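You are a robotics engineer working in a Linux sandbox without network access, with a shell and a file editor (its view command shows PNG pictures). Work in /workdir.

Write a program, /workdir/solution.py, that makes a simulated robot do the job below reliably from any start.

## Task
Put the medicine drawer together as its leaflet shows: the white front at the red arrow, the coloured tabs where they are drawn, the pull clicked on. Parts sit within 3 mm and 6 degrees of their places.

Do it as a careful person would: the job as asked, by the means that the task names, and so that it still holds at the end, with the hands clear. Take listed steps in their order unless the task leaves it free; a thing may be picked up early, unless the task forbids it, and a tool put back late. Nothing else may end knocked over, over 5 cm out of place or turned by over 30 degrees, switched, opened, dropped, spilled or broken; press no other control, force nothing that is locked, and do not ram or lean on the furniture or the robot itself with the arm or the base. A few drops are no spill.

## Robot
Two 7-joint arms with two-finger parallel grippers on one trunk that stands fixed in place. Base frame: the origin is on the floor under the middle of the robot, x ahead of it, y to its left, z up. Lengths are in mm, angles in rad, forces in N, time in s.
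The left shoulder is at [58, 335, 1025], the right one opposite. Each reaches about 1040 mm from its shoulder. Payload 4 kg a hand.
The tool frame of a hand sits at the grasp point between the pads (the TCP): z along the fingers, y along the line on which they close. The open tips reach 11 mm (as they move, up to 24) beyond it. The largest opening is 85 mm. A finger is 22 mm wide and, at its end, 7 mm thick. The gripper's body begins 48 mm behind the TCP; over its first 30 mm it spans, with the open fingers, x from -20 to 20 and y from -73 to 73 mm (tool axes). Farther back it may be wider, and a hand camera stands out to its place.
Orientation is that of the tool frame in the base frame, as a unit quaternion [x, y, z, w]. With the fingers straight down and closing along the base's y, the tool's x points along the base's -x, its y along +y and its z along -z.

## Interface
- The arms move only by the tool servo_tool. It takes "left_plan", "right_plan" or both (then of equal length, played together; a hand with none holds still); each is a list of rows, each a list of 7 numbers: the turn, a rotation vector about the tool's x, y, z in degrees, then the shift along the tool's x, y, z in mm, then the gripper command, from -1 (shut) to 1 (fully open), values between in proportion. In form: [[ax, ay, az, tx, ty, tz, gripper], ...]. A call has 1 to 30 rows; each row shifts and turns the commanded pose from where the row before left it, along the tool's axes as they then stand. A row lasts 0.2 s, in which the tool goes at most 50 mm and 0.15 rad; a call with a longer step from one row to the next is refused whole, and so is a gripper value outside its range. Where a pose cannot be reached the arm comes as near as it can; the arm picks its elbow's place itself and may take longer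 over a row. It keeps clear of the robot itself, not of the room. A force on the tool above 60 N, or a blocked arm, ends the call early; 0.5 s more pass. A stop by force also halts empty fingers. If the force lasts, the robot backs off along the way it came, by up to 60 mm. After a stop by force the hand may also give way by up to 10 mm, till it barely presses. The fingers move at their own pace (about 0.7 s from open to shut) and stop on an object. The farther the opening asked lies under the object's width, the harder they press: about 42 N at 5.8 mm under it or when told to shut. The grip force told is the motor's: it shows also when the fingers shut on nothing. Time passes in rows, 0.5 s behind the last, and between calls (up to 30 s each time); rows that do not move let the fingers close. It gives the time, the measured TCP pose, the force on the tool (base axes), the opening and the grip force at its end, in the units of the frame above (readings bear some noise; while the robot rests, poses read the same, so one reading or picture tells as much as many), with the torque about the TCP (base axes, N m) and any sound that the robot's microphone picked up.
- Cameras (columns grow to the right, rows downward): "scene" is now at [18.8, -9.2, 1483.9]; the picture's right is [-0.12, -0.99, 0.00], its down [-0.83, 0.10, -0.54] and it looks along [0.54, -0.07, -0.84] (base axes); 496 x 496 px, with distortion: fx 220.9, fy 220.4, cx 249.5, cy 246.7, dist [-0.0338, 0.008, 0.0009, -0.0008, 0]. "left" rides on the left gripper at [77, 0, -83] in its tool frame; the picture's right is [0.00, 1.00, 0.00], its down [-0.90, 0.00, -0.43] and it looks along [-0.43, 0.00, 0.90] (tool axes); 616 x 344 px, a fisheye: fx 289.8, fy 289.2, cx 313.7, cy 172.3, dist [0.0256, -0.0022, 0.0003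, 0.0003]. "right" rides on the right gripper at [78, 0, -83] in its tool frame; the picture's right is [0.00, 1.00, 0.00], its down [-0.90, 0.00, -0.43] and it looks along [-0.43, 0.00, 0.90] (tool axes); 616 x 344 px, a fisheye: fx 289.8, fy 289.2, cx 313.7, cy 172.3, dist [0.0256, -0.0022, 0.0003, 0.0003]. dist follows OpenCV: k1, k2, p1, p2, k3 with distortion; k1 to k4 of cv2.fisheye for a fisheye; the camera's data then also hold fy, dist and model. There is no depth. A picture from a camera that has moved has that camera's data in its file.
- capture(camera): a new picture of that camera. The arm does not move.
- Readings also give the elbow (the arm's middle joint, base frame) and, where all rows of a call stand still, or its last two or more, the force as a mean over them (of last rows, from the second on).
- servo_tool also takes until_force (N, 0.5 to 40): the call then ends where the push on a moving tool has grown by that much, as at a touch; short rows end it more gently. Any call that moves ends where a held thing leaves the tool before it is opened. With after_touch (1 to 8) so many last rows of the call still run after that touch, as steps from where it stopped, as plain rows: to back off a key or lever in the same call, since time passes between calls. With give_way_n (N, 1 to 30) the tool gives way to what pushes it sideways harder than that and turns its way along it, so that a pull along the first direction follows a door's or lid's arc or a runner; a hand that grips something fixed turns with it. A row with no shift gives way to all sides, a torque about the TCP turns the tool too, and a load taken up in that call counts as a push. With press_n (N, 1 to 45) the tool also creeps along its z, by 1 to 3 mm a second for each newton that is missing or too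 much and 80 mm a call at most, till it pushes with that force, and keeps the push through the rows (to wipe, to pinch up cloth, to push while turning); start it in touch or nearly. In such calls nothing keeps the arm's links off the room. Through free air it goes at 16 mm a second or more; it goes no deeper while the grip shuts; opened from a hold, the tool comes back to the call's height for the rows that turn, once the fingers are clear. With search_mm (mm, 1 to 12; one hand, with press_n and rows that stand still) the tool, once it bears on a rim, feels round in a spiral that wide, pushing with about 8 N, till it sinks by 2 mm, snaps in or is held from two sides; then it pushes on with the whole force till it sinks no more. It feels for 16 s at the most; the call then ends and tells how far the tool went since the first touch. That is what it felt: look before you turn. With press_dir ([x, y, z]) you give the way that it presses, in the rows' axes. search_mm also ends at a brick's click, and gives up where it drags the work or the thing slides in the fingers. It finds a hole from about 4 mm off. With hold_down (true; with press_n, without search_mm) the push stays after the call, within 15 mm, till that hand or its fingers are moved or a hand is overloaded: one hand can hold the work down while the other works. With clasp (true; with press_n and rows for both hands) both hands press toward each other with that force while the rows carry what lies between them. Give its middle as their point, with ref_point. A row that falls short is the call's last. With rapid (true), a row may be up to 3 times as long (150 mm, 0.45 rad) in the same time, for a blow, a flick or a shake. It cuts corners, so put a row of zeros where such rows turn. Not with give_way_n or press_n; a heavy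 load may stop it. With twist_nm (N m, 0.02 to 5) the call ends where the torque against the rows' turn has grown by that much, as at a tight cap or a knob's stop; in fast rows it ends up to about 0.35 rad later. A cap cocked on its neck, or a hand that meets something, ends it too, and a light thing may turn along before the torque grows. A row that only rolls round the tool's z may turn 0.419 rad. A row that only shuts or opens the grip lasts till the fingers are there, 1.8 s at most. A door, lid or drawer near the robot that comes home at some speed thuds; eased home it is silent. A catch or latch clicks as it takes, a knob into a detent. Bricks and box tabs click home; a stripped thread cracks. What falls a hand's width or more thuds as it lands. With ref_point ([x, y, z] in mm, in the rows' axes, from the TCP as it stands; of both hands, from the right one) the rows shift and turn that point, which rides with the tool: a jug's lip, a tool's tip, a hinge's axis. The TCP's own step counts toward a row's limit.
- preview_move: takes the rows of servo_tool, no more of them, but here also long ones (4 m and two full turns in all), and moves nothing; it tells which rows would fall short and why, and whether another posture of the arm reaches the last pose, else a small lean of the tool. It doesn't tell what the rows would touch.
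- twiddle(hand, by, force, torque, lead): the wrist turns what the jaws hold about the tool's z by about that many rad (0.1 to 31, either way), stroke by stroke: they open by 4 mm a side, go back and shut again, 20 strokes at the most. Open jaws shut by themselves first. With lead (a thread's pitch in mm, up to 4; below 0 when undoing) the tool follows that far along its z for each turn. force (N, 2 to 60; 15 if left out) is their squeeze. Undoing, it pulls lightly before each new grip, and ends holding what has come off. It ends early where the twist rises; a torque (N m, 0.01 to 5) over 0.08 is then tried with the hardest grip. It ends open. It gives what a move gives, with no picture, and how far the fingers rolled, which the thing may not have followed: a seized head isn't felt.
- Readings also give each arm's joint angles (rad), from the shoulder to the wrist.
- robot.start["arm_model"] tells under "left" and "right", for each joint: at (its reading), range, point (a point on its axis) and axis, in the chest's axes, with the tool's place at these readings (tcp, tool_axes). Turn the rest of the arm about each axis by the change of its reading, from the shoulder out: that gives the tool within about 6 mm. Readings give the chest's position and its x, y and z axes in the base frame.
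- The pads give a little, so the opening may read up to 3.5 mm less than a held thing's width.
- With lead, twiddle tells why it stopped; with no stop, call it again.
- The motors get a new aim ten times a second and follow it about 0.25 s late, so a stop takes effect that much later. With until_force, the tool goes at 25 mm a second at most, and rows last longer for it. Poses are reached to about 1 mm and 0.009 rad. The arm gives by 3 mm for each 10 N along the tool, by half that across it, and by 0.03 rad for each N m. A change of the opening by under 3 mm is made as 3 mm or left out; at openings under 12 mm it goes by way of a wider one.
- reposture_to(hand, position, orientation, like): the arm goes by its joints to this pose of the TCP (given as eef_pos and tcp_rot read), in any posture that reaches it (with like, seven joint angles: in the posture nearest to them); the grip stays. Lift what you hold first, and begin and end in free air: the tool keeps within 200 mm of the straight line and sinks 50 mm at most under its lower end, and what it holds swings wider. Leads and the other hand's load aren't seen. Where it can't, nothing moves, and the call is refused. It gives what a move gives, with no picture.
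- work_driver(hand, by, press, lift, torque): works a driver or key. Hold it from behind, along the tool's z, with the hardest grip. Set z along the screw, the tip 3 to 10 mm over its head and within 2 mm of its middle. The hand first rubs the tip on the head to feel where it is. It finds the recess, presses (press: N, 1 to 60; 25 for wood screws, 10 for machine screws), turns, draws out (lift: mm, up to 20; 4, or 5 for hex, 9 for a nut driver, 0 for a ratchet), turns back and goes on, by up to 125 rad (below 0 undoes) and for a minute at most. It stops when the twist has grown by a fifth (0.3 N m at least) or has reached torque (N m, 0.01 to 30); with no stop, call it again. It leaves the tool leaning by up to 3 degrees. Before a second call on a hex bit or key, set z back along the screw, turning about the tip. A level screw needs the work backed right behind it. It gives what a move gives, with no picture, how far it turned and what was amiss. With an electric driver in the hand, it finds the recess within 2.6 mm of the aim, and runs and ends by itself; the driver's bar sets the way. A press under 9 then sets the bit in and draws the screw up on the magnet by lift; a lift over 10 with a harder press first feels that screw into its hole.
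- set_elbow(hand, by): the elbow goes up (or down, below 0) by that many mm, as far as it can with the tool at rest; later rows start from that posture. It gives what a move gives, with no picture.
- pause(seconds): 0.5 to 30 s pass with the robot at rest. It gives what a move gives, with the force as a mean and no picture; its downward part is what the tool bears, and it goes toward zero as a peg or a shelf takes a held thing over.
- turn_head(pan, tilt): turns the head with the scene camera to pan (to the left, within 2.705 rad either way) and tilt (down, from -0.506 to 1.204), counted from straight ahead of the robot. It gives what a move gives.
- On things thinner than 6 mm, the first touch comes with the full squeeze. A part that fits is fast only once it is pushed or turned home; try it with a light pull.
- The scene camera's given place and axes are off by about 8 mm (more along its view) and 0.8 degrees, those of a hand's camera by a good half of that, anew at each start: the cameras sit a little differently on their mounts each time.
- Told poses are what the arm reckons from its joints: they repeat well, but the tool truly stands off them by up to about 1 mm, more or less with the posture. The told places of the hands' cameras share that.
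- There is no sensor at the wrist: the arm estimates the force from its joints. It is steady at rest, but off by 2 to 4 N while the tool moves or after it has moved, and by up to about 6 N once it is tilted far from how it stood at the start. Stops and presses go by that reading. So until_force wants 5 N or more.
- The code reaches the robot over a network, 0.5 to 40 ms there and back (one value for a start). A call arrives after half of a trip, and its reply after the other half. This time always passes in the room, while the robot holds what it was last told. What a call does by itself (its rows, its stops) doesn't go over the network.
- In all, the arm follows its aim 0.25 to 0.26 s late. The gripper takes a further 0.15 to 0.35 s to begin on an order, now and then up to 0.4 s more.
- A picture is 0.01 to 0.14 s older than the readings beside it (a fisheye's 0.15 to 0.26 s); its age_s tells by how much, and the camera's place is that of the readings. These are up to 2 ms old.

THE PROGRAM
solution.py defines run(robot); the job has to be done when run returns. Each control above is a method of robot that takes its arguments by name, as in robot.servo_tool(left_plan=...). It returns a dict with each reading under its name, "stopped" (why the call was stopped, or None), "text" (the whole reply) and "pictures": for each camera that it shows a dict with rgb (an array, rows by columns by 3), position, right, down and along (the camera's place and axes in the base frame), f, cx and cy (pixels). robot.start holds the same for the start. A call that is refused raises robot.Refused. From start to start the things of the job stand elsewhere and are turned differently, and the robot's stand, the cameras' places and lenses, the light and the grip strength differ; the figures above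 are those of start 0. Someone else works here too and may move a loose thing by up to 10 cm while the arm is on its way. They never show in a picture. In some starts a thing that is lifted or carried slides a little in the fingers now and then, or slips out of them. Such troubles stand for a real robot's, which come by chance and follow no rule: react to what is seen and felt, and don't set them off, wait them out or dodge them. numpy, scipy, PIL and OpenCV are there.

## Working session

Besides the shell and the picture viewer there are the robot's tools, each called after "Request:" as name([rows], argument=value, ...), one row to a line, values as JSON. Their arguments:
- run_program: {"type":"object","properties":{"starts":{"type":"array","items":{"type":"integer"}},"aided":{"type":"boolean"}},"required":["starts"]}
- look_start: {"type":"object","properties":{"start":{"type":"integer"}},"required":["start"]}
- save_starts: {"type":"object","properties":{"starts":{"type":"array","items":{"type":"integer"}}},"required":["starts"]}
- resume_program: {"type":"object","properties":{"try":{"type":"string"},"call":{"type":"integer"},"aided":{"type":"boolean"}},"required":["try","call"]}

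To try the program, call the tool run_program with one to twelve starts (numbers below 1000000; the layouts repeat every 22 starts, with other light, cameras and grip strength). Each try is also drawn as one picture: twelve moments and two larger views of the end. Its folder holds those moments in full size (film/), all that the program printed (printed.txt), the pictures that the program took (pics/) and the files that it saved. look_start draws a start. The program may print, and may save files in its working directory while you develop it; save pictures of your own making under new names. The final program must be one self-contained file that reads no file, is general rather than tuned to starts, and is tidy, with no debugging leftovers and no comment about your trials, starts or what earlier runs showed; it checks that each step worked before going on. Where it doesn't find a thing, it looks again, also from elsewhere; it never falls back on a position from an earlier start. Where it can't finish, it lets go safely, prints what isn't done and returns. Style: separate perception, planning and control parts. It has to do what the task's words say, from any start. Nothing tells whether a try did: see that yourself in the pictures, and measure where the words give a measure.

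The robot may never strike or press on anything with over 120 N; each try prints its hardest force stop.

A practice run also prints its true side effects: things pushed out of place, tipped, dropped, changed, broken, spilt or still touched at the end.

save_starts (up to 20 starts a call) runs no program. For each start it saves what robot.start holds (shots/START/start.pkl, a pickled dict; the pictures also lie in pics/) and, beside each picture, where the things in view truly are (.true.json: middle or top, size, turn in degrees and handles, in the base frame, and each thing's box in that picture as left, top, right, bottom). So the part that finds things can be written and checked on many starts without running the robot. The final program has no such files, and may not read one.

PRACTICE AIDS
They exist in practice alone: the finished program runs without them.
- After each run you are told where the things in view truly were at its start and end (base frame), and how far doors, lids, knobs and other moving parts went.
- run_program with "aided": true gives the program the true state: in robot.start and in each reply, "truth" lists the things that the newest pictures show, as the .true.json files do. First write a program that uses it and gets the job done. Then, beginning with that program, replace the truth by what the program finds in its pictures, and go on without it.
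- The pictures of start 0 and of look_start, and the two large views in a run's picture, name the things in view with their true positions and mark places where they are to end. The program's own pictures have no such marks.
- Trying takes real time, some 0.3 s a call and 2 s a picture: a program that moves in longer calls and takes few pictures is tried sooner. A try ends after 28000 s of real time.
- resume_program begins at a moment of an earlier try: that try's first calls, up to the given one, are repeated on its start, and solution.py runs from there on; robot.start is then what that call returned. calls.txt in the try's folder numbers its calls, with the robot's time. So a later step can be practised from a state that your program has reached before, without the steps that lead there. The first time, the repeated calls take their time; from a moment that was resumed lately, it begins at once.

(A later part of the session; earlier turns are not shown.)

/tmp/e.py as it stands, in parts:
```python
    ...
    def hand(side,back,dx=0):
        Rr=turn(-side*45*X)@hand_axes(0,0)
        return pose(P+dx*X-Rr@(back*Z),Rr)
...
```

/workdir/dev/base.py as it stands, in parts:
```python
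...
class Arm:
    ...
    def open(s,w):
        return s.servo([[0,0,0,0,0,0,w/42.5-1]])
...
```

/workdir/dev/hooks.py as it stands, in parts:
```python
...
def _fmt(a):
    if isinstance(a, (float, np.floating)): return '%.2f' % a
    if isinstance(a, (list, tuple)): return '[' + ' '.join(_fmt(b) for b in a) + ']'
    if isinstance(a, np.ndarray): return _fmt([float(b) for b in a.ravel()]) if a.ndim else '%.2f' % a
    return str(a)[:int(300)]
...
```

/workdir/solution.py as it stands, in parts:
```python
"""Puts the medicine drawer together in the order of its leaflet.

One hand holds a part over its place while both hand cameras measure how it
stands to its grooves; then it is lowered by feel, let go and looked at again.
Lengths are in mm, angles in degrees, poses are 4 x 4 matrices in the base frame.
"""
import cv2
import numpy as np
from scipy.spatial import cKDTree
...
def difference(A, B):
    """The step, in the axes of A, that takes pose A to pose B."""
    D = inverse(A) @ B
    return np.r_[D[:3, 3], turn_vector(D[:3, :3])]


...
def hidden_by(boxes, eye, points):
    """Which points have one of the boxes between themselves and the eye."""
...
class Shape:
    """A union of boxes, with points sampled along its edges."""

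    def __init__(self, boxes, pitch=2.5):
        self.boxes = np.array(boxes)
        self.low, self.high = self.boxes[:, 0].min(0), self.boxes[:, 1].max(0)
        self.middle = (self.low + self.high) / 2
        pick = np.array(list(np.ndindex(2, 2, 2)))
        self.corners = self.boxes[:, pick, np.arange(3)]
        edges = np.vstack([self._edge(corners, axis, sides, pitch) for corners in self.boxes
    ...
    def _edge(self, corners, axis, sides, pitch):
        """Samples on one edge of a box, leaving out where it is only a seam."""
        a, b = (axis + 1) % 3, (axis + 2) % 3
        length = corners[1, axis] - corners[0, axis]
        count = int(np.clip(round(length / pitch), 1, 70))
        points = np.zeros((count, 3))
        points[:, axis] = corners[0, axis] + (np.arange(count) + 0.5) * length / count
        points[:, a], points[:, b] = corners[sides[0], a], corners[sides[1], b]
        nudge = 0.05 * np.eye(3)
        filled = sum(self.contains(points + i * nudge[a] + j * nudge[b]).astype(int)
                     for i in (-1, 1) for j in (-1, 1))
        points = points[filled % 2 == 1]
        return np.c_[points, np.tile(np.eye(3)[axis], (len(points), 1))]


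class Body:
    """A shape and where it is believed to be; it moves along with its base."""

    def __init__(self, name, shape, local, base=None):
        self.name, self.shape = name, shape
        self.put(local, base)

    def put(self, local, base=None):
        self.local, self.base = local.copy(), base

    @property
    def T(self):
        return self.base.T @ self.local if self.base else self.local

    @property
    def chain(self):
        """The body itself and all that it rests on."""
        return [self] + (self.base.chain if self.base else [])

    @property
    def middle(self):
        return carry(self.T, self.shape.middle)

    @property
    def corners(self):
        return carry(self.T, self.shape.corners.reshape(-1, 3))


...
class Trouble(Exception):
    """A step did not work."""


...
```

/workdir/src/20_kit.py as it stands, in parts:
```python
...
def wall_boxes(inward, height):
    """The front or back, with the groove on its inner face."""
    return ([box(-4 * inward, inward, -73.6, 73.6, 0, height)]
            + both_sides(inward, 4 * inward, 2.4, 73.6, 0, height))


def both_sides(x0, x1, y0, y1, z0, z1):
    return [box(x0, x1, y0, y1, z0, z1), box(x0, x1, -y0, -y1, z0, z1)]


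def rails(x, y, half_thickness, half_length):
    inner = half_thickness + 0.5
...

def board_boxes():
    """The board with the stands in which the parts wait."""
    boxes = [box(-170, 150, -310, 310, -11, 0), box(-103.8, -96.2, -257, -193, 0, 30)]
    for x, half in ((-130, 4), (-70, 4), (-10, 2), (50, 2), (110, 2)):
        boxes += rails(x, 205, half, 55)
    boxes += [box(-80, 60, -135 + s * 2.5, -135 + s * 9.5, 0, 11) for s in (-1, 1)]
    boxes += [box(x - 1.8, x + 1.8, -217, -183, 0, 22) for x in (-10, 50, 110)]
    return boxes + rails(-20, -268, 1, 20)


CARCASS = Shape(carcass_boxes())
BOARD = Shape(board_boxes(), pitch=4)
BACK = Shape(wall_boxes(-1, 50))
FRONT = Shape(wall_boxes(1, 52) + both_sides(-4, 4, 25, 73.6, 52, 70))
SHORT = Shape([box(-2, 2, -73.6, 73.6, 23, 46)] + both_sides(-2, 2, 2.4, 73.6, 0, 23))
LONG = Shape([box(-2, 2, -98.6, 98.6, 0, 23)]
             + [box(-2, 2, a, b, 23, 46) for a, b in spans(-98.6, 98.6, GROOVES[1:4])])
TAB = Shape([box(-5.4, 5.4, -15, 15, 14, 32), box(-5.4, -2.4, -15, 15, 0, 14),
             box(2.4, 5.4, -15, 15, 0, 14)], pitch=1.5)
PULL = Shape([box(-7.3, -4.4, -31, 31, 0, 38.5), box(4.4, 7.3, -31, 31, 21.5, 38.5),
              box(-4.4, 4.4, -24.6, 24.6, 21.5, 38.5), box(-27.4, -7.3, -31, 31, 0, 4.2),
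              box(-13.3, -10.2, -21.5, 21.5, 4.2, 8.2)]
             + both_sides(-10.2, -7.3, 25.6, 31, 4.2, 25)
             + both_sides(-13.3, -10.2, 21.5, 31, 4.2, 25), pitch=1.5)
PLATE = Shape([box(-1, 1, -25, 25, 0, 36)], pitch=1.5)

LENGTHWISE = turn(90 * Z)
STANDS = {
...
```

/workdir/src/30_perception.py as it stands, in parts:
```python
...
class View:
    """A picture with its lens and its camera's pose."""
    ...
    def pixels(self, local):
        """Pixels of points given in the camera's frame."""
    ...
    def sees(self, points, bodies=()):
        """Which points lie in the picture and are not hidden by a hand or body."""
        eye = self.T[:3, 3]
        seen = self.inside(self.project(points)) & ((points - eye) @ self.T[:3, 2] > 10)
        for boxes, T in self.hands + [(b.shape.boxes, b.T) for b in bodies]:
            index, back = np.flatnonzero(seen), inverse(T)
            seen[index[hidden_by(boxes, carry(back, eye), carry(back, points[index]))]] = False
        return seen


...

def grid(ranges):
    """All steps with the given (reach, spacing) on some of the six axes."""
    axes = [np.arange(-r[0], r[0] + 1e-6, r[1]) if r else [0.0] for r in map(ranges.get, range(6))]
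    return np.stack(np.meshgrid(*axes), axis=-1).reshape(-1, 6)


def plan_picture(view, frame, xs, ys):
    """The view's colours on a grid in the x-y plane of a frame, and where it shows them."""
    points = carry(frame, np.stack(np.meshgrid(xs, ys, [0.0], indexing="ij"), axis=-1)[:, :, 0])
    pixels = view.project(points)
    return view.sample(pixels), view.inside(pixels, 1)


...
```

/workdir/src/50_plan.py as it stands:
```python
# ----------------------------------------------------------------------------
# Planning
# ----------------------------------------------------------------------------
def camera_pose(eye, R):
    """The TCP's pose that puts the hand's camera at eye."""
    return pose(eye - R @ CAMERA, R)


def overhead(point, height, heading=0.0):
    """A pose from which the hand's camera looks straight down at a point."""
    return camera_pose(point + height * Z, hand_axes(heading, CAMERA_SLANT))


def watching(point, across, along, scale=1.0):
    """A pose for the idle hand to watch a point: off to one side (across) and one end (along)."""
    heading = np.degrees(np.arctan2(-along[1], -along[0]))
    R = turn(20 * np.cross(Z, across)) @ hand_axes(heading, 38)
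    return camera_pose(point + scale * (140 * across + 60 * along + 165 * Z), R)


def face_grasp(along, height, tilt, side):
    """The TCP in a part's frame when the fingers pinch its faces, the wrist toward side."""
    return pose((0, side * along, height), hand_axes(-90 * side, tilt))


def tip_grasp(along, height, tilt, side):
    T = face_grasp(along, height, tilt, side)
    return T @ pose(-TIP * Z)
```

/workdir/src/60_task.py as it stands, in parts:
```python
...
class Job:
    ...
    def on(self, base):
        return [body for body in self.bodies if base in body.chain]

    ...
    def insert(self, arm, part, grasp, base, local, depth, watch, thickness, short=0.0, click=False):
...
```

View /tmp/b.png

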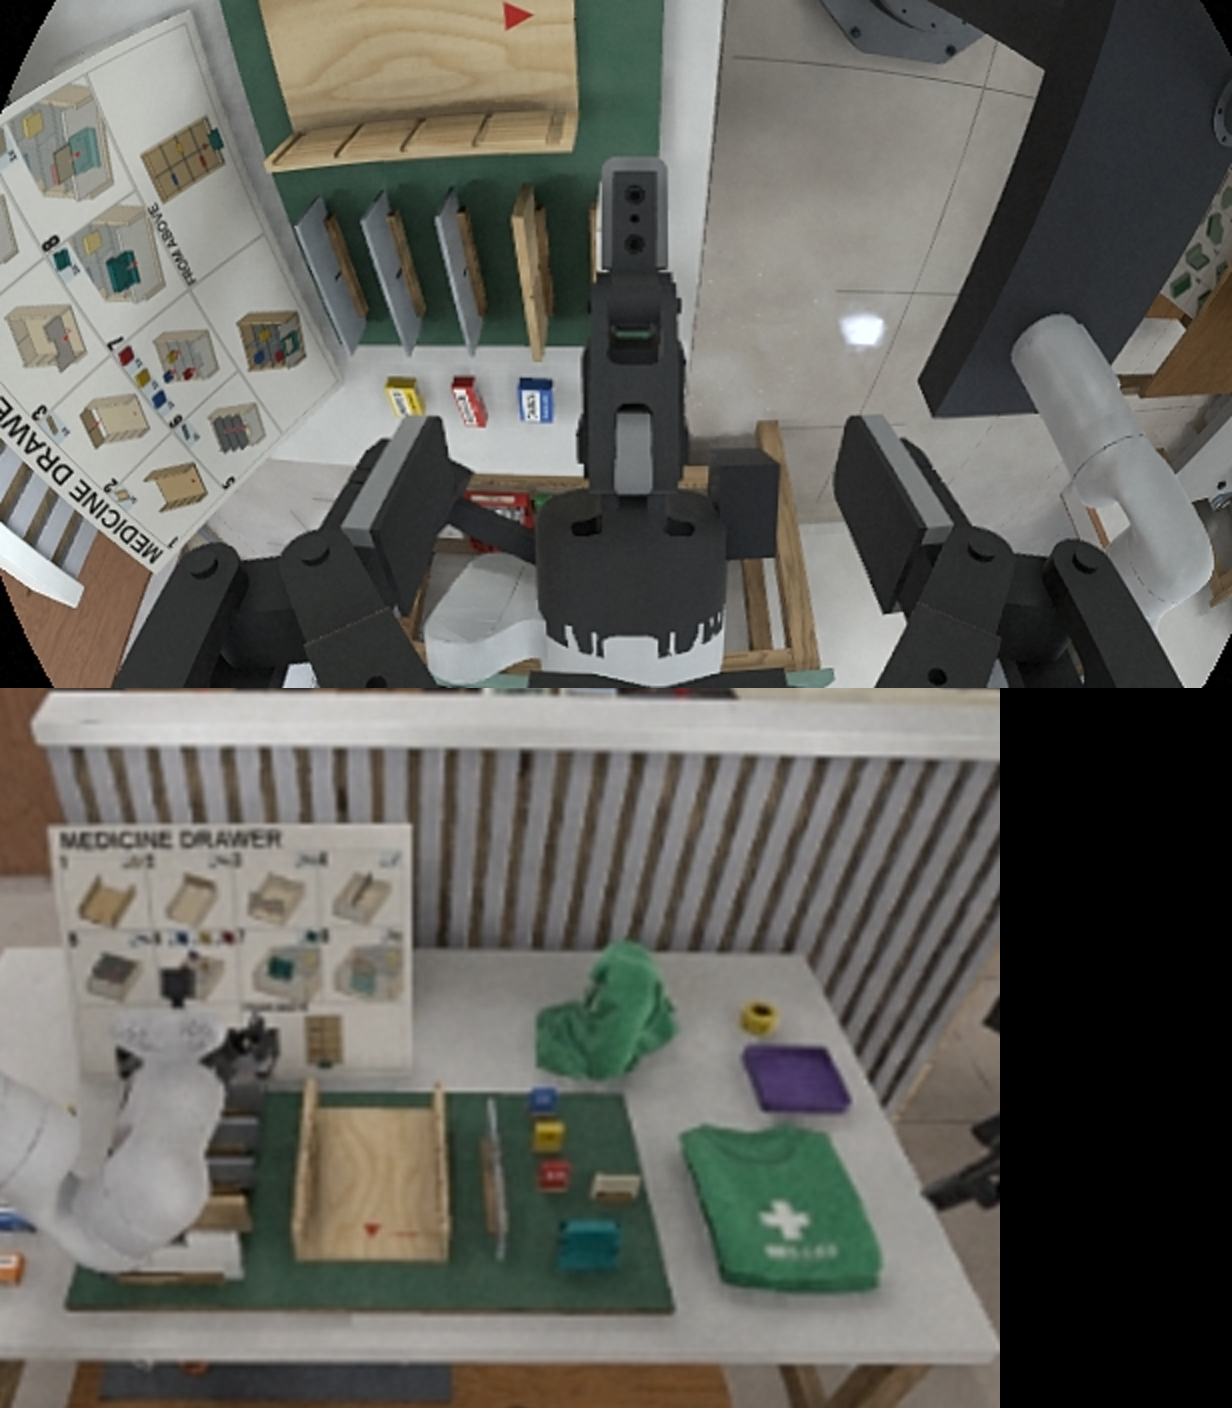

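```bash
cd /workdir; mkdir -p old; cp -r src old/src_proto
cat > src/10_geometry.py <<'EOF'
"""Puts the medicine drawer together in the order of its leaflet.

One hand holds a part over its place while both hand cameras measure how it
stands to its grooves; then it is lowered by feel, let go and looked at again.
A part that has left its stand or the fingers is searched for, taken as it lies
and, where that grasp won't do, handed to the other hand.
Lengths are in mm, angles in degrees, poses are 4 x 4 matrices in the base frame.
"""
import copy
import functools
import itertools
from dataclasses import dataclass

import cv2
import numpy as np
from scipy.spatial import cKDTree
from scipy.spatial.transform import Rotation


class Trouble(Exception):
    """A step did not work."""


# ----------------------------------------------------------------------------
# Geometry; most of it also takes arrays of poses
# ----------------------------------------------------------------------------
X, Y, Z = np.eye(3)
inverse = np.linalg.inv


def length(v):
    return np.linalg.norm(v, axis=-1)


def unit(v):
    return v / (length(v)[..., None] + 1e-12)


def dot(a, b):
    return (a * b).sum(-1)


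def angle_between(a, b):
    return np.degrees(np.arctan2(length(np.cross(a, b)), dot(a, b)))


def turn(vector):
    """Rotation matrix of a rotation vector."""
    return Rotation.from_rotvec(np.radians(vector)).as_matrix()


def pose(position=(0, 0, 0), R=np.eye(3)):
    position = np.asarray(position, float)
    T = np.zeros(np.broadcast_shapes(position.shape[:-1], R.shape[:-2]) + (4, 4))
    T[..., :3, :3], T[..., :3, 3], T[..., 3, 3] = R, position, 1
    return T


def carry(T, points):
    points = np.asarray(points, float)
    shift = T[..., None, :3, 3] if T.ndim > 2 and points.ndim > 1 else T[..., :3, 3]
    return points @ np.swapaxes(T[..., :3, :3], -1, -2) + shift


def motion(step):
    """Pose of a step: a shift (its first three numbers) and a turn."""
    return pose(step[..., :3], turn(step[..., 3:]))


def difference(A, B):
    """The step, in the axes of A, that takes pose A to pose B."""
    D = inverse(A) @ B
    angles = np.degrees(Rotation.from_matrix(D[..., :3, :3]).as_rotvec())
    return np.concatenate([D[..., :3, 3], angles], axis=-1)


def near(A, B, distance, angle):
    step = difference(A, B)
    return (length(step[..., :3]) < distance) & (length(step[..., 3:]) < angle)


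def shifted(T, shift):
    return pose(shift) @ T


def backed(T, distance):
    """A hand's pose drawn back along its fingers."""
    return T @ pose(-distance * Z)


def turned_about(T, point, vector):
    return pose(point, turn(vector)) @ pose(-point) @ T


def grid(ranges):
    """All steps with the given (reach, spacing) on some of the six axes."""
    axes = [np.arange(-r[0], r[0] + 1e-6, r[1]) if r else [0.0] for r in map(ranges.get, range(6))]
    return np.stack(np.meshgrid(*axes), axis=-1).reshape(-1, 6)


def box(x0, x1, y0, y1, z0, z1):
    return np.sort([[x0, y0, z0], [x1, y1, z1]], axis=0).astype(float)


def both_sides(x0, x1, y0, y1, z0, z1):
    return [box(x0, x1, y0, y1, z0, z1), box(x0, x1, -y0, -y1, z0, z1)]


def box_corners(boxes):
    return boxes[:, np.array(list(np.ndindex(2, 2, 2))), np.arange(3)]


def cast(boxes, eye, rays):
    """How far each ray goes from the eye till it enters one of the boxes."""
    enter, leave = 0.0, np.inf
    rays = np.where(np.abs(rays) < 1e-9, 1e-9, rays)
    for axis in range(3):
        a = (boxes[:, 0, axis] - eye[axis]) / rays[:, axis, None]
        b = (boxes[:, 1, axis] - eye[axis]) / rays[:, axis, None]
        enter = np.maximum(enter, np.minimum(a, b))
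        leave = np.minimum(leave, np.maximum(a, b))
    return np.where(enter < leave - 1e-3, enter, np.inf).min(axis=1)


def gaps(boxes, poses, others, T):
    """How far boxes at each of some poses stay from other boxes at T; below 0 they overlap."""
    relative = (inverse(T) @ poses).reshape(-1, 4, 4).astype(np.float32)
    middles, other_middles = (b.mean(1).T.astype(np.float32) for b in (boxes, others))
    halves, other_halves = ((b[:, 1] - b[:, 0]).T.astype(np.float32) / 2 for b in (boxes, others))
    found = [np.zeros(0)]
    for first in range(0, len(relative), 200):
        R, shift = relative[first:first + 200, :3, :3], relative[first:first + 200, :3, 3:]
        own = np.swapaxes(R, 1, 2)
        fixed = np.broadcast_to(np.eye(3, dtype=np.float32), own.shape)
        crossed = np.cross(own[:, :, None], fixed[:, None]).reshape(-1, 9, 3)
        axes = unit(np.concatenate([own, fixed, crossed + 1e-5], axis=1))      # that may part two boxes
        apart = np.abs((axes @ R @ middles + axes @ shift)[..., None] - (axes @ other_middles)[:, :, None])
        apart -= (np.abs(axes @ R) @ halves)[..., None]
        apart -= (np.abs(axes) @ other_halves)[:, :, None]
        found.append(apart.max(1).min((1, 2)))
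    return np.concatenate(found)


class Shape:
    """A union of boxes, with points sampled along its edges."""

    def __init__(self, boxes, pitch=2.5, flips=()):
        self.boxes = np.array(boxes)
        self.low, self.high = self.boxes[:, 0].min(0), self.boxes[:, 1].max(0)
        self.middle, self.size = (self.low + self.high) / 2, self.high - self.low
        self.outline = np.array([[self.low, self.high]])
        self.symmetries = [self.flip(180 * axis) for axis in (np.zeros(3), *flips)]
        edges = np.vstack([self._edge(corners, axis, sides, pitch) for corners in self.boxes
                           for axis in range(3) for sides in np.ndindex(2, 2)])
        self.points, self.directions = edges[:, :3], edges[:, 3:]

    def flip(self, vector):
        """A turn of the shape about its middle."""
        return turned_about(np.eye(4), self.middle, vector)

    def contains(self, points):
        points = points[:, None]
        return ((points > self.boxes[:, 0]) & (points < self.boxes[:, 1])).all(2).any(1)

    def _edge(self, corners, axis, sides, pitch):
        """Samples on one edge of a box, leaving out where it is only a seam."""
        a, b = (axis + 1) % 3, (axis + 2) % 3
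        span = corners[1, axis] - corners[0, axis]
        count = int(np.clip(round(span / pitch), 1, 70))
        points = np.zeros((count, 3))
        points[:, axis] = corners[0, axis] + (np.arange(count) + 0.5) * span / count
        points[:, a], points[:, b] = corners[sides[0], a], corners[sides[1], b]
        aside = 0.05 * np.eye(3)
        filled = sum(self.contains(points + i * aside[a] + j * aside[b]).astype(int)
                     for i in (-1, 1) for j in (-1, 1))
        points = points[filled % 2 == 1]
        return np.c_[points, np.tile(np.eye(3)[axis], (len(points), 1))]


class Body:
    """A shape and where it is believed to be; it moves along with its base."""

    def __init__(self, name, shape, local, base=None, colour=None):
        self.name, self.shape, self.colour = name, shape, colour
        self.put(local, base)

    def put(self, local, base=None):
        self.local, self.base = local.copy(), base

    def put_at(self, T, base):
        self.put(inverse(base.T) @ T, base)

    @property
    def T(self):
        return self.base.T @ self.local if self.base else self.local

    @property
    def chain(self):
        """The body itself and all that it rests on."""
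        return [self] + (self.base.chain if self.base else [])

    @property
    def middle(self):
        return carry(self.T, self.shape.middle)

    @property
    def corners(self):
        return carry(self.T, box_corners(self.shape.boxes).reshape(-1, 3))


def clearance(boxes, poses, bodies, far=25.0):
    """How far boxes at each of some poses stay from the bodies, up to far."""
    poses = np.reshape(poses, (-1, 4, 4))
    least = np.full(len(poses), far)
    for body in bodies:
        close = np.flatnonzero(least > 0)
        close = close[gaps(boxes, poses[close], body.shape.outline, body.T) < least[close]]
        least[close] = np.minimum(least[close], gaps(boxes, poses[close], body.shape.boxes, body.T))
    return least


EOF
python3 - <<'EOF'
import re
s=open('/workdir/src/20_kit.py').read()
s=s.replace('''def both_sides(x0, x1, y0, y1, z0, z1):
    return [box(x0, x1, y0, y1, z0, z1), box(x0, x1, -y0, -y1, z0, z1)]


''','')
s=s.replace('''def board_boxes():
    """The board with the stands in which the parts wait."""
    boxes = [box(-170, 150, -310, 310, -11, 0), box(-103.8, -96.2, -257, -193, 0, 30)]''','''def stand_boxes():
    """The stands on the board, in which the parts wait."""
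    boxes = [box(-103.8, -96.2, -257, -193, 0, 30)]''')
s=s.replace('''BOARD = Shape(board_boxes(), pitch=4)
BACK = Shape(wall_boxes(-1, 50))''','''BOARD = Shape([box(-170, 150, -310, 310, -11, 0)], pitch=4)
STANDS = Shape(stand_boxes(), pitch=4)
BACK = Shape(wall_boxes(-1, 50), flips=[X])''')
s=s.replace("both_sides(-2, 2, 2.4, 73.6, 0, 23))","both_sides(-2, 2, 2.4, 73.6, 0, 23), flips=[Z])")
s=s.replace("GROOVES[1:4])])","GROOVES[1:4])], flips=[Z])")
s=s.replace("box(2.4, 5.4, -15, 15, 0, 14)], pitch=1.5)","box(2.4, 5.4, -15, 15, 0, 14)], pitch=1.5, flips=[Z])")
s=s.replace("0, 36)], pitch=1.5)","0, 36)], pitch=1.5, flips=[Z])")
i=s.index('LENGTHWISE = ')
s=s[:i]+'''TABLE = Shape([box(-400, 600, -900, 900, -60, -11)])
# Room that is left to other things on the table: low ones beside the board, tall ones behind it.
BESIDE = Shape([box(-200, 200, 350, 900, -11, 20), box(-200, 200, -900, -340, -11, 40),
                box(175, 600, -900, 900, -11, 90), box(195, 600, -900, 900, -11, 280)])

LENGTHWISE = turn(90 * Z)
PARTS = {                                                       # shape, colour, pose in its stand
    "back": (BACK, "wood", pose((-70, 205, 0))),
    "front": (FRONT, "white", pose((-130, 205, 0))),
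    "long divider": (LONG, "grey", pose((-10, -135, 0), LENGTHWISE)),
    "first short divider": (SHORT, "grey", pose((-10, 205, 0))),
    "second short divider": (SHORT, "grey", pose((50, 205, 0))),
    "third short divider": (SHORT, "grey", pose((110, 205, 0))),
    "red tab": (TAB, "red", pose((-10, -200, 8))),
    "yellow tab": (TAB, "yellow", pose((50, -200, 8))),
    "blue tab": (TAB, "blue", pose((110, -200, 8))),
    "pull": (PULL, "teal", pose((-100, -225, 9))),
    "name plate": (PLATE, "cream", pose((-20, -268, 0))),
}


def kit_shape():
    """Board, carcass and the parts that stand fast in their stands, as one shape."""
    boxes = [*BOARD.boxes, *STANDS.boxes, *CARCASS.boxes]
    for shape, _, home in PARTS.values():
        if shape is not PULL:
            boxes += list(np.sort(carry(home, shape.boxes), axis=1))
    return Shape(boxes, pitch=5)


@dataclass
class Place:
    """Where a part is to end, and how it gets there from above."""
    base: Body
    local: np.ndarray
    depth: float                # from the mouth of its grooves down to its seat
    aside: float = 0.0          # how far along its x it has to come down to the mouth
    clicks: bool = False

    def at(self, height=0.0, aside=0.0):
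        return self.base.T @ self.local @ pose((aside, 0, height))


'''
open('/workdir/src/20_kit.py','w').write(s)

s=open('/workdir/src/30_perception.py').read()
i=s.index('def grid(ranges)'); j=s.index('def plan_picture')
s=s[:i]+s[j:]
s=s.replace('''        for boxes, T in self.hands + [(b.shape.boxes, b.T) for b in bodies]:
            index, back = np.flatnonzero(seen), inverse(T)
            seen[index[hidden_by(boxes, carry(back, eye), carry(back, points[index]))]] = False
        return seen
''','''        rays, distance = unit(points - eye), length(points - eye)
        for boxes, T in self.hands + [(b.shape.boxes, b.T) for b in bodies]:
            index = np.flatnonzero(seen)
            seen[index] = cast(boxes, carry(inverse(T), eye), rays[index] @ T[:3, :3]) > distance[index] - 0.3
        return seen

    def rays(self):
        """The direction in which each pixel of a hand's fisheye looks."""
        rows, columns = np.indices(self.rgb.shape[:2])
        xy = (np.stack([columns, rows], axis=-1) - self.centre) / self.focal
        angles = np.linspace(0, 1.6, 200)
        spread = self.pixels(np.c_[np.sin(angles), 0 * angles, np.cos(angles)])[:, 0]
        angle = np.interp(length(xy), (spread - self.centre[0]) / self.focal[0], angles)[..., None]
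        return np.concatenate([unit(xy) * np.sin(angle), np.cos(angle)], axis=-1) @ self.T[:3, :3].T

    def render(self, bodies):
        """For each pixel the distance to the nearest body and its index; -1 for a hand or nothing."""
        rays = self.rays().reshape(-1, 3)
        depth, label = np.full(len(rays), np.inf), np.full(len(rays), -1)
        things = [(i, b.shape.boxes, b.T) for i, b in enumerate(bodies)] + [(-1, *hand) for hand in self.hands]
        for i, boxes, T in things:
            eye, local = carry(inverse(T), self.T[:3, 3]), rays @ T[:3, :3]
            outline = np.array([[boxes[:, 0].min(0), boxes[:, 1].max(0)]])
            index = np.flatnonzero(cast(outline, eye, local) < depth)
            distance = cast(boxes, eye, local[index])
            nearer = distance < depth[index]
            depth[index[nearer]], label[index[nearer]] = distance[nearer], i
        return depth.reshape(self.rgb.shape[:2]), label.reshape(self.rgb.shape[:2])
''')
open('/workdir/src/30_perception.py','w').write(s)
EOF
cat > src/40_control.py <<'EOF'
# ----------------------------------------------------------------------------
# Control
# ----------------------------------------------------------------------------
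OPEN = 85.0
UPPER_ARM, FOREARM, WRIST = 421.0, 314.4, 309.5     # the last from the wrist's centre to the TCP
REACH = 733.5                                       # from the shoulder to the wrist's centre
ELBOW_OUT = np.radians(10)
CAMERA = np.array([77.5, 0, -83])
CAMERA_SLANT = 25.5


def hand_axes(heading, tilt=0.0):
    """Fingers down, the camera's side toward heading, the fingers swung that way by tilt."""
    return turn(heading * Z) @ turn(-tilt * Y) @ np.diag([1.0, -1.0, -1.0])


def heading_and_swing(R):
    """Splits a hand's axes into a heading and the swing that takes it off the vertical."""
    swing = unit(np.cross(-Z, R[:, 2])) * angle_between(-Z, R[:, 2])
    side = turn(-swing) @ R[:, 0]
    return np.degrees(np.arctan2(side[1], side[0])), swing


def tip_reach(width):
    """How far the finger tips reach beyond the TCP at an opening."""
    return 11 + 0.96 * (np.sqrt(57.5 ** 2 - (width / 2 - 5.5) ** 2) - 44)


def hand_boxes(width, spare=0.0, margin=0.0, sweep=0.0):
    """The room that the hand takes while it opens from width by spare and draws back by sweep."""
    a, b, tip = width / 2, min(width + spare, OPEN) / 2, tip_reach(width)
    links, knuckles = max(b + 33, b / 2 + 47), max(b + 33, 63)
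    boxes = np.array(both_sides(-11, 11, a, b + 7, tip - 38, tip)
                     + both_sides(-8, 8, a, b + 14, tip - 38, tip - 5)
                     + both_sides(-14, 14, a, b + 22, tip - 50, tip - 37)
                     + both_sides(-14, 14, a, b + 33, tip - 60, tip - 42)
                     + [box(-20, 20, -links, links, tip - 72, tip - 52),
                        box(-20, 20, -knuckles, knuckles, -92, tip - 70),
                        box(-38, 38, -43, 43, -142, -86), box(-47, 47, -47, 47, -355, -142),
                        box(-58, -30, -20, 20, -128, -78), box(30, 88, -46, 46, -180, -138),
                        box(30, 97, -18, 18, -120, -66)])                      # the last is the camera
    return boxes + [[-margin, -margin, -sweep], [margin, margin, 0]]


class Arm:
    """One arm: what it can reach, and its moves along straight lines."""

    def __init__(self, rig, name):
        self.rig, self.name = rig, name
        self.side = 1 if name == "left" else -1
        model = rig.readings["arm_model"][name]
        chest = pose(rig.readings["chest position"], np.array(rig.readings["chest axes"], float).T)
        self.shoulder = carry(chest, [*model["point"][0][:2], model["point"][1][2]])
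        self.mount = np.eye(4)
        self.opening = OPEN

    def read(self, key):
        return np.array(self.rig.readings[f"{self.name}_{key}"], float)

    @property
    def other(self):
        return self.rig.right if self is self.rig.left else self.rig.left

    @property
    def T(self):
        return pose(self.read("eef_pos"), Rotation.from_quat(self.read("tcp_rot")).as_matrix())

    @property
    def width(self):
        return float(self.read("width"))

    def joints(self, poses):
        """The arm's stretch and the wrist's twist, bend and roll at poses of the TCP."""
        wrist = carry(poses, -WRIST * Z) - self.shoulder
        along, stretch = unit(wrist), length(wrist)
        up = unit(Z - along * along[..., 2:])
        bulge = np.cos(ELBOW_OUT) * up + np.sin(ELBOW_OUT) * self.side * np.cross(up, along)
        span = np.clip(stretch, 150, REACH)[..., None]
        foot = (UPPER_ARM ** 2 - FOREARM ** 2 + span ** 2) / (2 * span)
        fore = unit((span - foot) * along - np.sqrt(UPPER_ARM ** 2 - foot ** 2) * bulge)
        inward = unit(fore * dot(fore, bulge)[..., None] - bulge)
        x, y, z = np.moveaxis(poses[..., :3, :3], -1, 0)
        twist = np.degrees(np.arctan2(dot(z, np.cross(fore, inward)), dot(z, inward)))
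        roll = np.degrees(np.arctan2(-dot(fore, y), dot(fore, x)))
        return stretch, twist, angle_between(fore, z), roll

    def slacks(self, poses):
        """How far each joint is from its end or from where the wrist would flip over."""
        stretch, twist, bend, roll = self.joints(poses)
        return np.stack([6 * (REACH - stretch), (stretch - 330) / 2, 140 - np.abs(twist),
                         2 * (114 - bend), 2 * (bend - 16), 170 - np.abs(roll)], axis=-1)

    def strain(self, poses):
        """The cost of poses: near 0 where they are easy, infinite where they are out of reach."""
        slacks = self.slacks(poses)
        return np.where(slacks.min(-1) > 0, np.exp(-np.abs(slacks) / 20).sum(-1), np.inf)

    def leaned(self, poses, pivot=None, limit=REACH - 8):
        """The poses, leaned about their TCP or a pivot as little as it takes to be reached."""
        pivot = poses[..., :3, 3] if pivot is None else pivot
        wrist, shoulder = carry(poses, -WRIST * Z) - pivot, self.shoulder - pivot
        r, d = length(wrist), length(shoulder)
        allowed = np.degrees(np.arccos(np.clip((r * r + d * d - limit ** 2) / (2 * r * d), -1, 1)))
        lean = np.maximum(angle_between(wrist, shoulder) - allowed, 0)
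        return turned_about(poses, pivot, unit(np.cross(wrist, shoulder)) * lean[..., None])

    def line(self, start, target, step):
        """Poses a row apart on a straight line, turning the way round that the wrist can."""
        (h0, s0), (h1, s1) = heading_and_swing(start[:3, :3]), heading_and_swing(target[:3, :3])
        shift, short = target[:3, 3] - start[:3, 3], (h1 - h0 + 180) % 360 - 180
        for spin in (short, short - 360 * np.sign(short)):
            angle = np.hypot(1.1 * spin, 1.2 * length(s1 - s0))
            count = int(max(1, np.ceil(length(shift) / step), np.ceil(angle / 7)))
            t = np.arange(1, count + 1)[:, None] / count
            poses = pose(start[:3, 3] + t * shift, turn(s0 + t * (s1 - s0)) @ hand_axes(h0 + t * spin))
            if abs(short) < 20 or np.abs(np.diff(self.joints(np.r_[[start], poses])[3])).max() < 180:
                break
        return list(poses)

    def path(self, targets, step=40.0, start=None):
        """Poses a row apart from here through the targets, with a row of rest at each corner."""
        poses = [self.T if start is None else start]
        for target in targets:
            if not near(poses[-1], target, 0.01, 0.01):
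                poses += poses[-1:] * (len(poses) > 1) + self.line(poses[-1], target, step)
        return np.array(poses)

    def row(self, step=np.zeros(6)):
        return [float(v) for v in (*step[3:], *step[:3], 2 * self.opening / OPEN - 1)]

    def rows(self, path, rest=0):
        return [self.row(difference(a, b)) for a, b in zip(path, path[1:])] + [self.row()] * rest

    def move(self, *targets, step=40.0, rest=0, **options):
        """Goes through the targets; returns why it was stopped, if it was."""
        return self.rig.play({self: self.rows(self.path(targets, step), rest)}, **options)

    def settle(self, T, close=0.3, tries=2):
        """Gets the hand's readings onto a pose; a small hop gets over the servo's dead band."""
        for _ in range(tries):
            if length((T - self.T)[:2, 3]) < close and near(self.T, T, 0.8, 0.3):
                break
            self.move(shifted(T, 2 * Z), T, step=15)

    def grip(self, opening):
        """Sets the fingers and waits till they stand."""
        self.opening = float(np.clip(opening, 0, OPEN))
        self.rig.play({self: [self.row()] * 2})

    def press_down(self, force, rows=8):
        """Pushes straight down for a while; returns what was heard."""
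        way = [float(v) for v in -self.T[2, :3]]
        self.rig.play({self: [self.row()] * rows}, press_n=float(force), press_dir=way)


class Rig:
    """The robot: its two arms, its cameras and its latest readings."""

    def __init__(self, robot):
        self.robot, self.readings = robot, dict(robot.start)
        self.left, self.right = Arm(self, "left"), Arm(self, "right")
        self.arms = (self.left, self.right)
        self.heard = ""

    def call(self, name, **arguments):
        try:
            reply = getattr(self.robot, name)(**arguments)
        except self.robot.Refused as refusal:
            raise Trouble(f"the robot refused a move: {refusal}") from refusal
        self.readings.update(reply)
        return reply

    def play(self, plans, **options):
        """Plays the rows {arm: rows} together; returns why they were stopped, if they were."""
        count = max(len(rows) for rows in plans.values())
        plans = {arm: rows + [arm.row()] * (count - len(rows)) for arm, rows in plans.items()}
        for first in range(0, count, 30):
            rows = {f"{arm.name}_plan": rows[first:first + 30] for arm, rows in plans.items()}
            reply = self.call("servo_tool", **rows, **options)
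            self.heard += reply["text"]
            if "left the tool" in str(reply["stopped"]):
                note("DROP at", [a.T[:3, 3] for a in plans])
                raise Trouble("the part slipped out of the fingers")
            if reply["stopped"]:
                return str(reply["stopped"])
        return None

    def travel(self, paths, rest=0):
        """Moves the arms along their paths {arm: poses} through free air; they have to arrive."""
        stopped = self.play({arm: arm.rows(path, rest) for arm, path in paths.items()})
        for arm, path in paths.items():
            if not stopped and not near(arm.T, path[-1], 3, 1.5) and near(arm.T, path[-1], 40, 20):
                note("short of", difference(arm.T, path[-1]))
                stopped = arm.move(path[-1], step=15, rest=rest)
            if not near(arm.T, path[-1], 6, 3):
                note("NOT THERE", difference(arm.T, path[-1]), arm.read("joint angles"), arm.slacks(path[-1]))
                raise Trouble(f"the {arm.name} hand did not get to its place ({stopped or 'out of reach'})")

    def look(self, arm=None):
        """A view from an arm's camera, or from the head's."""
        name = arm.name if arm else "scene"
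        picture = self.call("capture", camera=name)["pictures"][name]
        hands = [(hand_boxes(a.width, margin=1.5)[:-1 if a is arm else None], a.T @ pose(Z)) for a in self.arms]
        return View(picture, name, arm.mount if arm else None, hands)


EOF
cd dev; cat > lib.py <<'EOF'
import sys, glob, pickle, os, time
sys.path.insert(0,'/workdir')
_files=sorted(glob.glob('/workdir/src/*.py'))
for _f in _files+['/workdir/dev/hooks.py']:
    exec(compile(open(_f).read(),_f,'exec'))
_old={'near short divider':'first short divider','middle short divider':'second short divider','far short divider':'third short divider'}
def load(path):
    rec=pickle.load(open(path,'rb'))
    views=[]
    for d in rec['views']:
        v=View.__new__(View); v.__dict__.update(d); v.rgb=v.rgb.astype(np.float32); v.smooth=cv2.GaussianBlur(v.rgb,(0,0),0.7); views.append(v)
    shapes={'board':(BOARD,'green'),'carcass':(CARCASS,'wood'),'stands':(STANDS,'brown'),**PARTS}
    bodies={}
    for n,T in rec['bodies'].items():
        n=_old.get(n,n)
        if n in shapes: bodies[n]=Body(n,shapes[n][0],T,colour=shapes[n][1])
    if 'stands' not in bodies: bodies['stands']=Body('stands',STANDS,bodies['board'].T,colour='brown')
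    return views,bodies
def vload(run,n): return load(glob.glob('/workdir/runs/%s*/v%03d*'%(run,n))[0])
fmt=_fmt
def note(*a): print(*[_fmt(b) for b in a])
def show(*a): pass
EOF
mv ../src/50_plan.py ../src/60_task.py /tmp/; cat > t4.py <<'EOF'
from lib import *
import collections
for run,ns in (('016_start2',(1,)),('016_start3',(1,)),('016_start5',(1,)),('016_start6',(1,)),('016_start7',(1,)),('016_start8',(1,)),('019',(1,))):
    views,b=vload(run,1); B=list(b.values())+[Body('table',TABLE,b['board'].T,colour='table')]
    for cam in ('left','right'):
        acc=collections.defaultdict(list)
        for v in views:
            if v.name!=cam: continue
            t=time.time(); d,l=v.render(B); dt=time.time()-t
            P=carry(inverse(b['board'].T),v.T[:3,3]+v.rays()*np.minimum(d,3000)[...,None])
            for i,x in enumerate(B):
                m=cv2.erode((l==i).astype(np.uint8),np.ones((3,3)))>0
                if x.name=='table': m&=(np.abs(P[...,0]+10)<185)&(np.abs(P[...,1])<335)
                acc[x.colour].append(v.smooth[m])
        s=''
        for c,p in acc.items():
            p=np.log(np.vstack(p)+8)
            if len(p)<30: continue
            f=np.c_[p[:,0]-p[:,1],p[:,2]-p[:,1],p.mean(1)]
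            if c=='green': g=np.median(f,0)
            s+=' %s %.2f %.2f %.1f|'%(c[:3],*np.median(f,0))
        print(run[-2:],cam[0],s)
print(dt)
EOF
python3 t4.py
```

```text
Traceback (most recent call last):
  File "/workdir/dev/t4.py", line 1, in <module>
    from lib import *
  File "/workdir/dev/lib.py", line 5, in <module>
    exec(compile(open(_f).read(),_f,'exec'))
    ~~~~^^^^^^^^^^^^^^^^^^^^^^^^^^^^^^^^^^^^
  File "/workdir/dev/hooks.py", line 38, in <module>
    _run = run
           ^^^
NameError: name 'run' is not defined
```

```bash
cd /workdir/dev; echo "def run(robot): pass" > ../src/60_task.py; python3 t4.py
```

```text
t2 l  gre -0.21 -0.31 3.8| woo 0.24 -0.40 4.7| whi 0.13 -0.18 4.7| gre 0.06 -0.10 4.4| blu -0.38 0.36 4.1| yel 0.28 -1.30 4.3| red 1.05 -0.16 4.2| tea -0.78 -0.09 4.0| bro 0.32 -0.49 3.9| tab 0.10 -0.13 4.9|
t2 r  gre -0.29 -0.29 4.0| woo 0.18 -0.39 4.8| whi 0.05 -0.15 4.7| gre -0.00 -0.08 4.7| blu -0.50 0.43 4.2| yel 0.22 -1.51 4.4| red 1.12 -0.17 4.1| tea -0.91 -0.08 4.1| cre 0.06 -0.23 4.7| bro 0.22 -0.43 4.0| tab 0.04 -0.12 4.9|
t3 l  gre -0.34 -0.20 3.9| woo 0.12 -0.29 4.8| whi 0.02 -0.08 4.8| gre -0.05 0.00 4.4| blu -0.53 0.48 4.1| yel 0.17 -1.27 4.3| red 1.04 -0.07 4.2| tea -0.97 0.01 4.0| bro 0.20 -0.37 4.0| tab -0.01 -0.03 5.0|
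t3 r  gre -0.33 -0.20 4.2| woo 0.14 -0.29 5.0| whi 0.02 -0.07 5.0| gre -0.03 -0.01 4.9| blu -0.57 0.51 4.3| yel 0.20 -1.41 4.7| red 1.14 -0.09 4.3| tea -1.02 0.00 4.2| cre 0.06 -0.17 5.1| bro 0.22 -0.36 4.2| tab 0.01 -0.04 5.1|
t5 l  gre -0.29 -0.19 4.0| woo 0.17 -0.28 4.9| whi 0.06 -0.07 4.9| gre -0.01 0.02 4.5| blu -0.49 0.50 4.3| yel 0.21 -1.21 4.5| red 1.07 -0.06 4.3| tea -0.25 -0.18 3.7| bro 0.25 -0.36 4.1| tab 0.03 -0.02 5.1|
t5 r  gre -0.32 -0.18 4.1| woo 0.16 -0.28 4.9| whi 0.03 -0.03 5.0| gre -0.03 0.03 4.8| blu -0.56 0.55 4.2| yel 0.20 -1.39 4.6| red 1.16 -0.05 4.2| tea -0.18 -0.19 3.8| cre 0.05 -0.13 4.8| bro 0.21 -0.32 4.1| tab 0.01 -0.01 5.0|
t6 l  gre -0.32 -0.22 3.8| woo 0.14 -0.31 4.7| whi 0.01 -0.09 4.7| gre -0.05 -0.01 4.3| blu -0.48 0.46 4.2| yel 0.17 -1.19 4.3| red 0.90 -0.07 4.2| tea -0.66 -0.04 4.1| bro 0.21 -0.39 3.9| tab -0.01 -0.05 4.9|
t6 r  gre -0.31 -0.23 3.9| woo 0.17 -0.33 4.8| whi 0.02 -0.08 5.0| gre -0.03 -0.02 4.7| blu -0.53 0.49 4.2| yel 0.20 -1.35 4.4| red 1.06 -0.10 4.1| tea -0.30 -0.23 4.1| cre 0.04 -0.17 4.9| bro 0.20 -0.36 4.0| tab 0.01 -0.06 4.9|
t7 l  gre -0.29 -0.20 4.0| woo 0.16 -0.28 5.0| whi 0.06 -0.10 4.9| gre -0.02 0.01 4.6| blu -0.48 0.48 4.3| yel 0.20 -1.23 4.5| red 1.08 -0.08 4.3| tea -0.97 0.01 4.2| bro 0.24 -0.37 4.2| tab 0.02 -0.02 5.1|
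t7 r  gre -0.29 -0.22 4.2| woo 0.18 -0.31 5.0| whi 0.06 -0.10 5.0| gre 0.01 -0.02 4.9| blu -0.50 0.49 4.4| yel 0.23 -1.45 4.7| red 1.16 -0.10 4.3| tea -0.97 -0.01 4.3| cre 0.09 -0.16 5.0| bro 0.24 -0.36 4.2| tab 0.04 -0.05 5.2|
t8 l  gre -0.30 -0.22 4.0| woo 0.15 -0.31 4.9| whi 0.05 -0.12 5.0| gre -0.04 -0.01 4.6| blu -0.48 0.46 4.5| yel 0.18 -1.21 4.6| red 0.99 -0.09 4.4| tea -0.90 -0.00 4.3| bro 0.22 -0.38 4.1| tab 0.01 -0.04 5.1|
t8 r  gre -0.31 -0.19 4.1| woo 0.15 -0.29 4.9| whi 0.02 -0.05 5.1| gre -0.03 0.01 4.9| blu -0.54 0.53 4.4| yel 0.20 -1.35 4.6| red 1.08 -0.07 4.3| tea -0.96 0.02 4.2| cre 0.04 -0.14 5.0| bro 0.20 -0.33 4.3| tab 0.01 -0.03 5.1|
19 l  gre -0.29 -0.21 4.0| woo 0.16 -0.30 4.9| whi 0.05 -0.07 4.9| gre -0.02 0.00 4.4| blu -0.47 0.46 4.1| yel 0.20 -1.24 4.3| red 1.04 -0.09 4.2| tea -0.92 0.00 4.0| bro 0.24 -0.37 4.1| tab 0.02 -0.03 5.0|
19 r  gre -0.35 -0.17 4.2| woo 0.12 -0.27 5.0| whi -0.01 -0.03 5.2| gre -0.07 0.02 4.9| blu -0.59 0.53 4.3| yel 0.16 -1.37 4.6| red 1.08 -0.05 4.3| tea -1.00 0.03 4.2| cre 0.01 -0.14 5.0| bro 0.17 -0.32 4.2| tab -0.03 -0.01 5.1|
0.162339448928833
```

```bash
cd /workdir/dev; cat > t5.py <<'EOF'
from lib import *
import collections
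acc=collections.defaultdict(list)
for run in ('016_start2','016_start3','016_start7','016_start8'):
  for f in sorted(glob.glob('../runs/%s/v*'%run)):
    if not any(k in f for k in ('survey','done','hover')): continue
    if run!='016_start3' and 'hover' in f: continue
    views,b=load(f); B=list(b.values())+[Body('table',TABLE,b['board'].T,colour='table')]
    for v in views:
        d,l=v.render(B)
        P=carry(inverse(b['board'].T),v.T[:3,3]+v.rays()*np.minimum(d,3000)[...,None])
        p=np.log(v.smooth+8); F=np.stack([p[...,0]-p[...,1],p[...,2]-p[...,1],p.mean(2)],-1)
        g=np.median(F[(l==0)],0)
        for i,x in enumerate(B):
            m=cv2.erode((l==i).astype(np.uint8),np.ones((5,5)))>0
            if x.name=='table': m&=(np.abs(P[...,0]+10)<185)&(np.abs(P[...,1])<335)
            q=(F[m]-g); acc[x.colour].append(q[np.random.permutation(len(q))[:300]])
for c,p in acc.items():
    p=np.vstack(p); print('%-7s'%c,len(p),*[np.percentile(p[:,k],(3,16,50,84,97)) for k in range(3)])
EOF
python3 t5.py
```

```text
green   32400 [-0.06 -0.04 -0.01  0.03  0.11] [-0.04 -0.01  0.    0.01  0.03] [-0.59 -0.23 -0.    0.12  0.27]
wood    62806 [0.44 0.46 0.49 0.52 0.56] [-0.2  -0.15 -0.11 -0.07 -0.04] [-0.8  -0.29  0.29  0.78  0.95]
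white   26519 [0.3  0.32 0.34 0.37 0.4 ] [0.06 0.11 0.16 0.17 0.18] [-0.05  0.42  0.91  1.08  1.28]
grey    94023 [0.26 0.28 0.3  0.35 0.41] [0.05 0.14 0.2  0.22 0.23] [-0.53 -0.07  0.34  0.74  0.93]
blue    9919 [-0.32 -0.27 -0.2  -0.08  0.2 ] [0.4  0.63 0.72 0.75 0.77] [-0.28 -0.13  0.14  0.35  0.62]
yellow  10339 [0.48 0.5  0.52 0.55 0.57] [-1.48 -1.39 -1.21 -1.02 -0.82] [-0.2   0.04  0.25  0.55  0.68]
red     14516 [0.68 1.13 1.42 1.53 1.61] [-0.01  0.05  0.11  0.14  0.17] [-0.51 -0.3  -0.03  0.2   0.47]
teal    7421 [-0.98 -0.77 -0.66 -0.53 -0.37] [0.16 0.19 0.21 0.22 0.23] [-0.55 -0.21  0.04  0.22  0.42]
cream   1270 [0.33 0.35 0.36 0.38 0.39] [-0.01  0.01  0.03  0.04  0.06] [0.31 0.45 0.63 0.84 0.95]
brown   29600 [0.33 0.51 0.55 0.59 0.66] [-0.39 -0.27 -0.19 -0.14  0.18] [-0.7  -0.42  0.04  0.43  0.72]
table   32400 [0.3  0.32 0.33 0.34 0.35] [0.15 0.16 0.17 0.18 0.18] [0.4  0.74 0.96 1.09 1.23]
```

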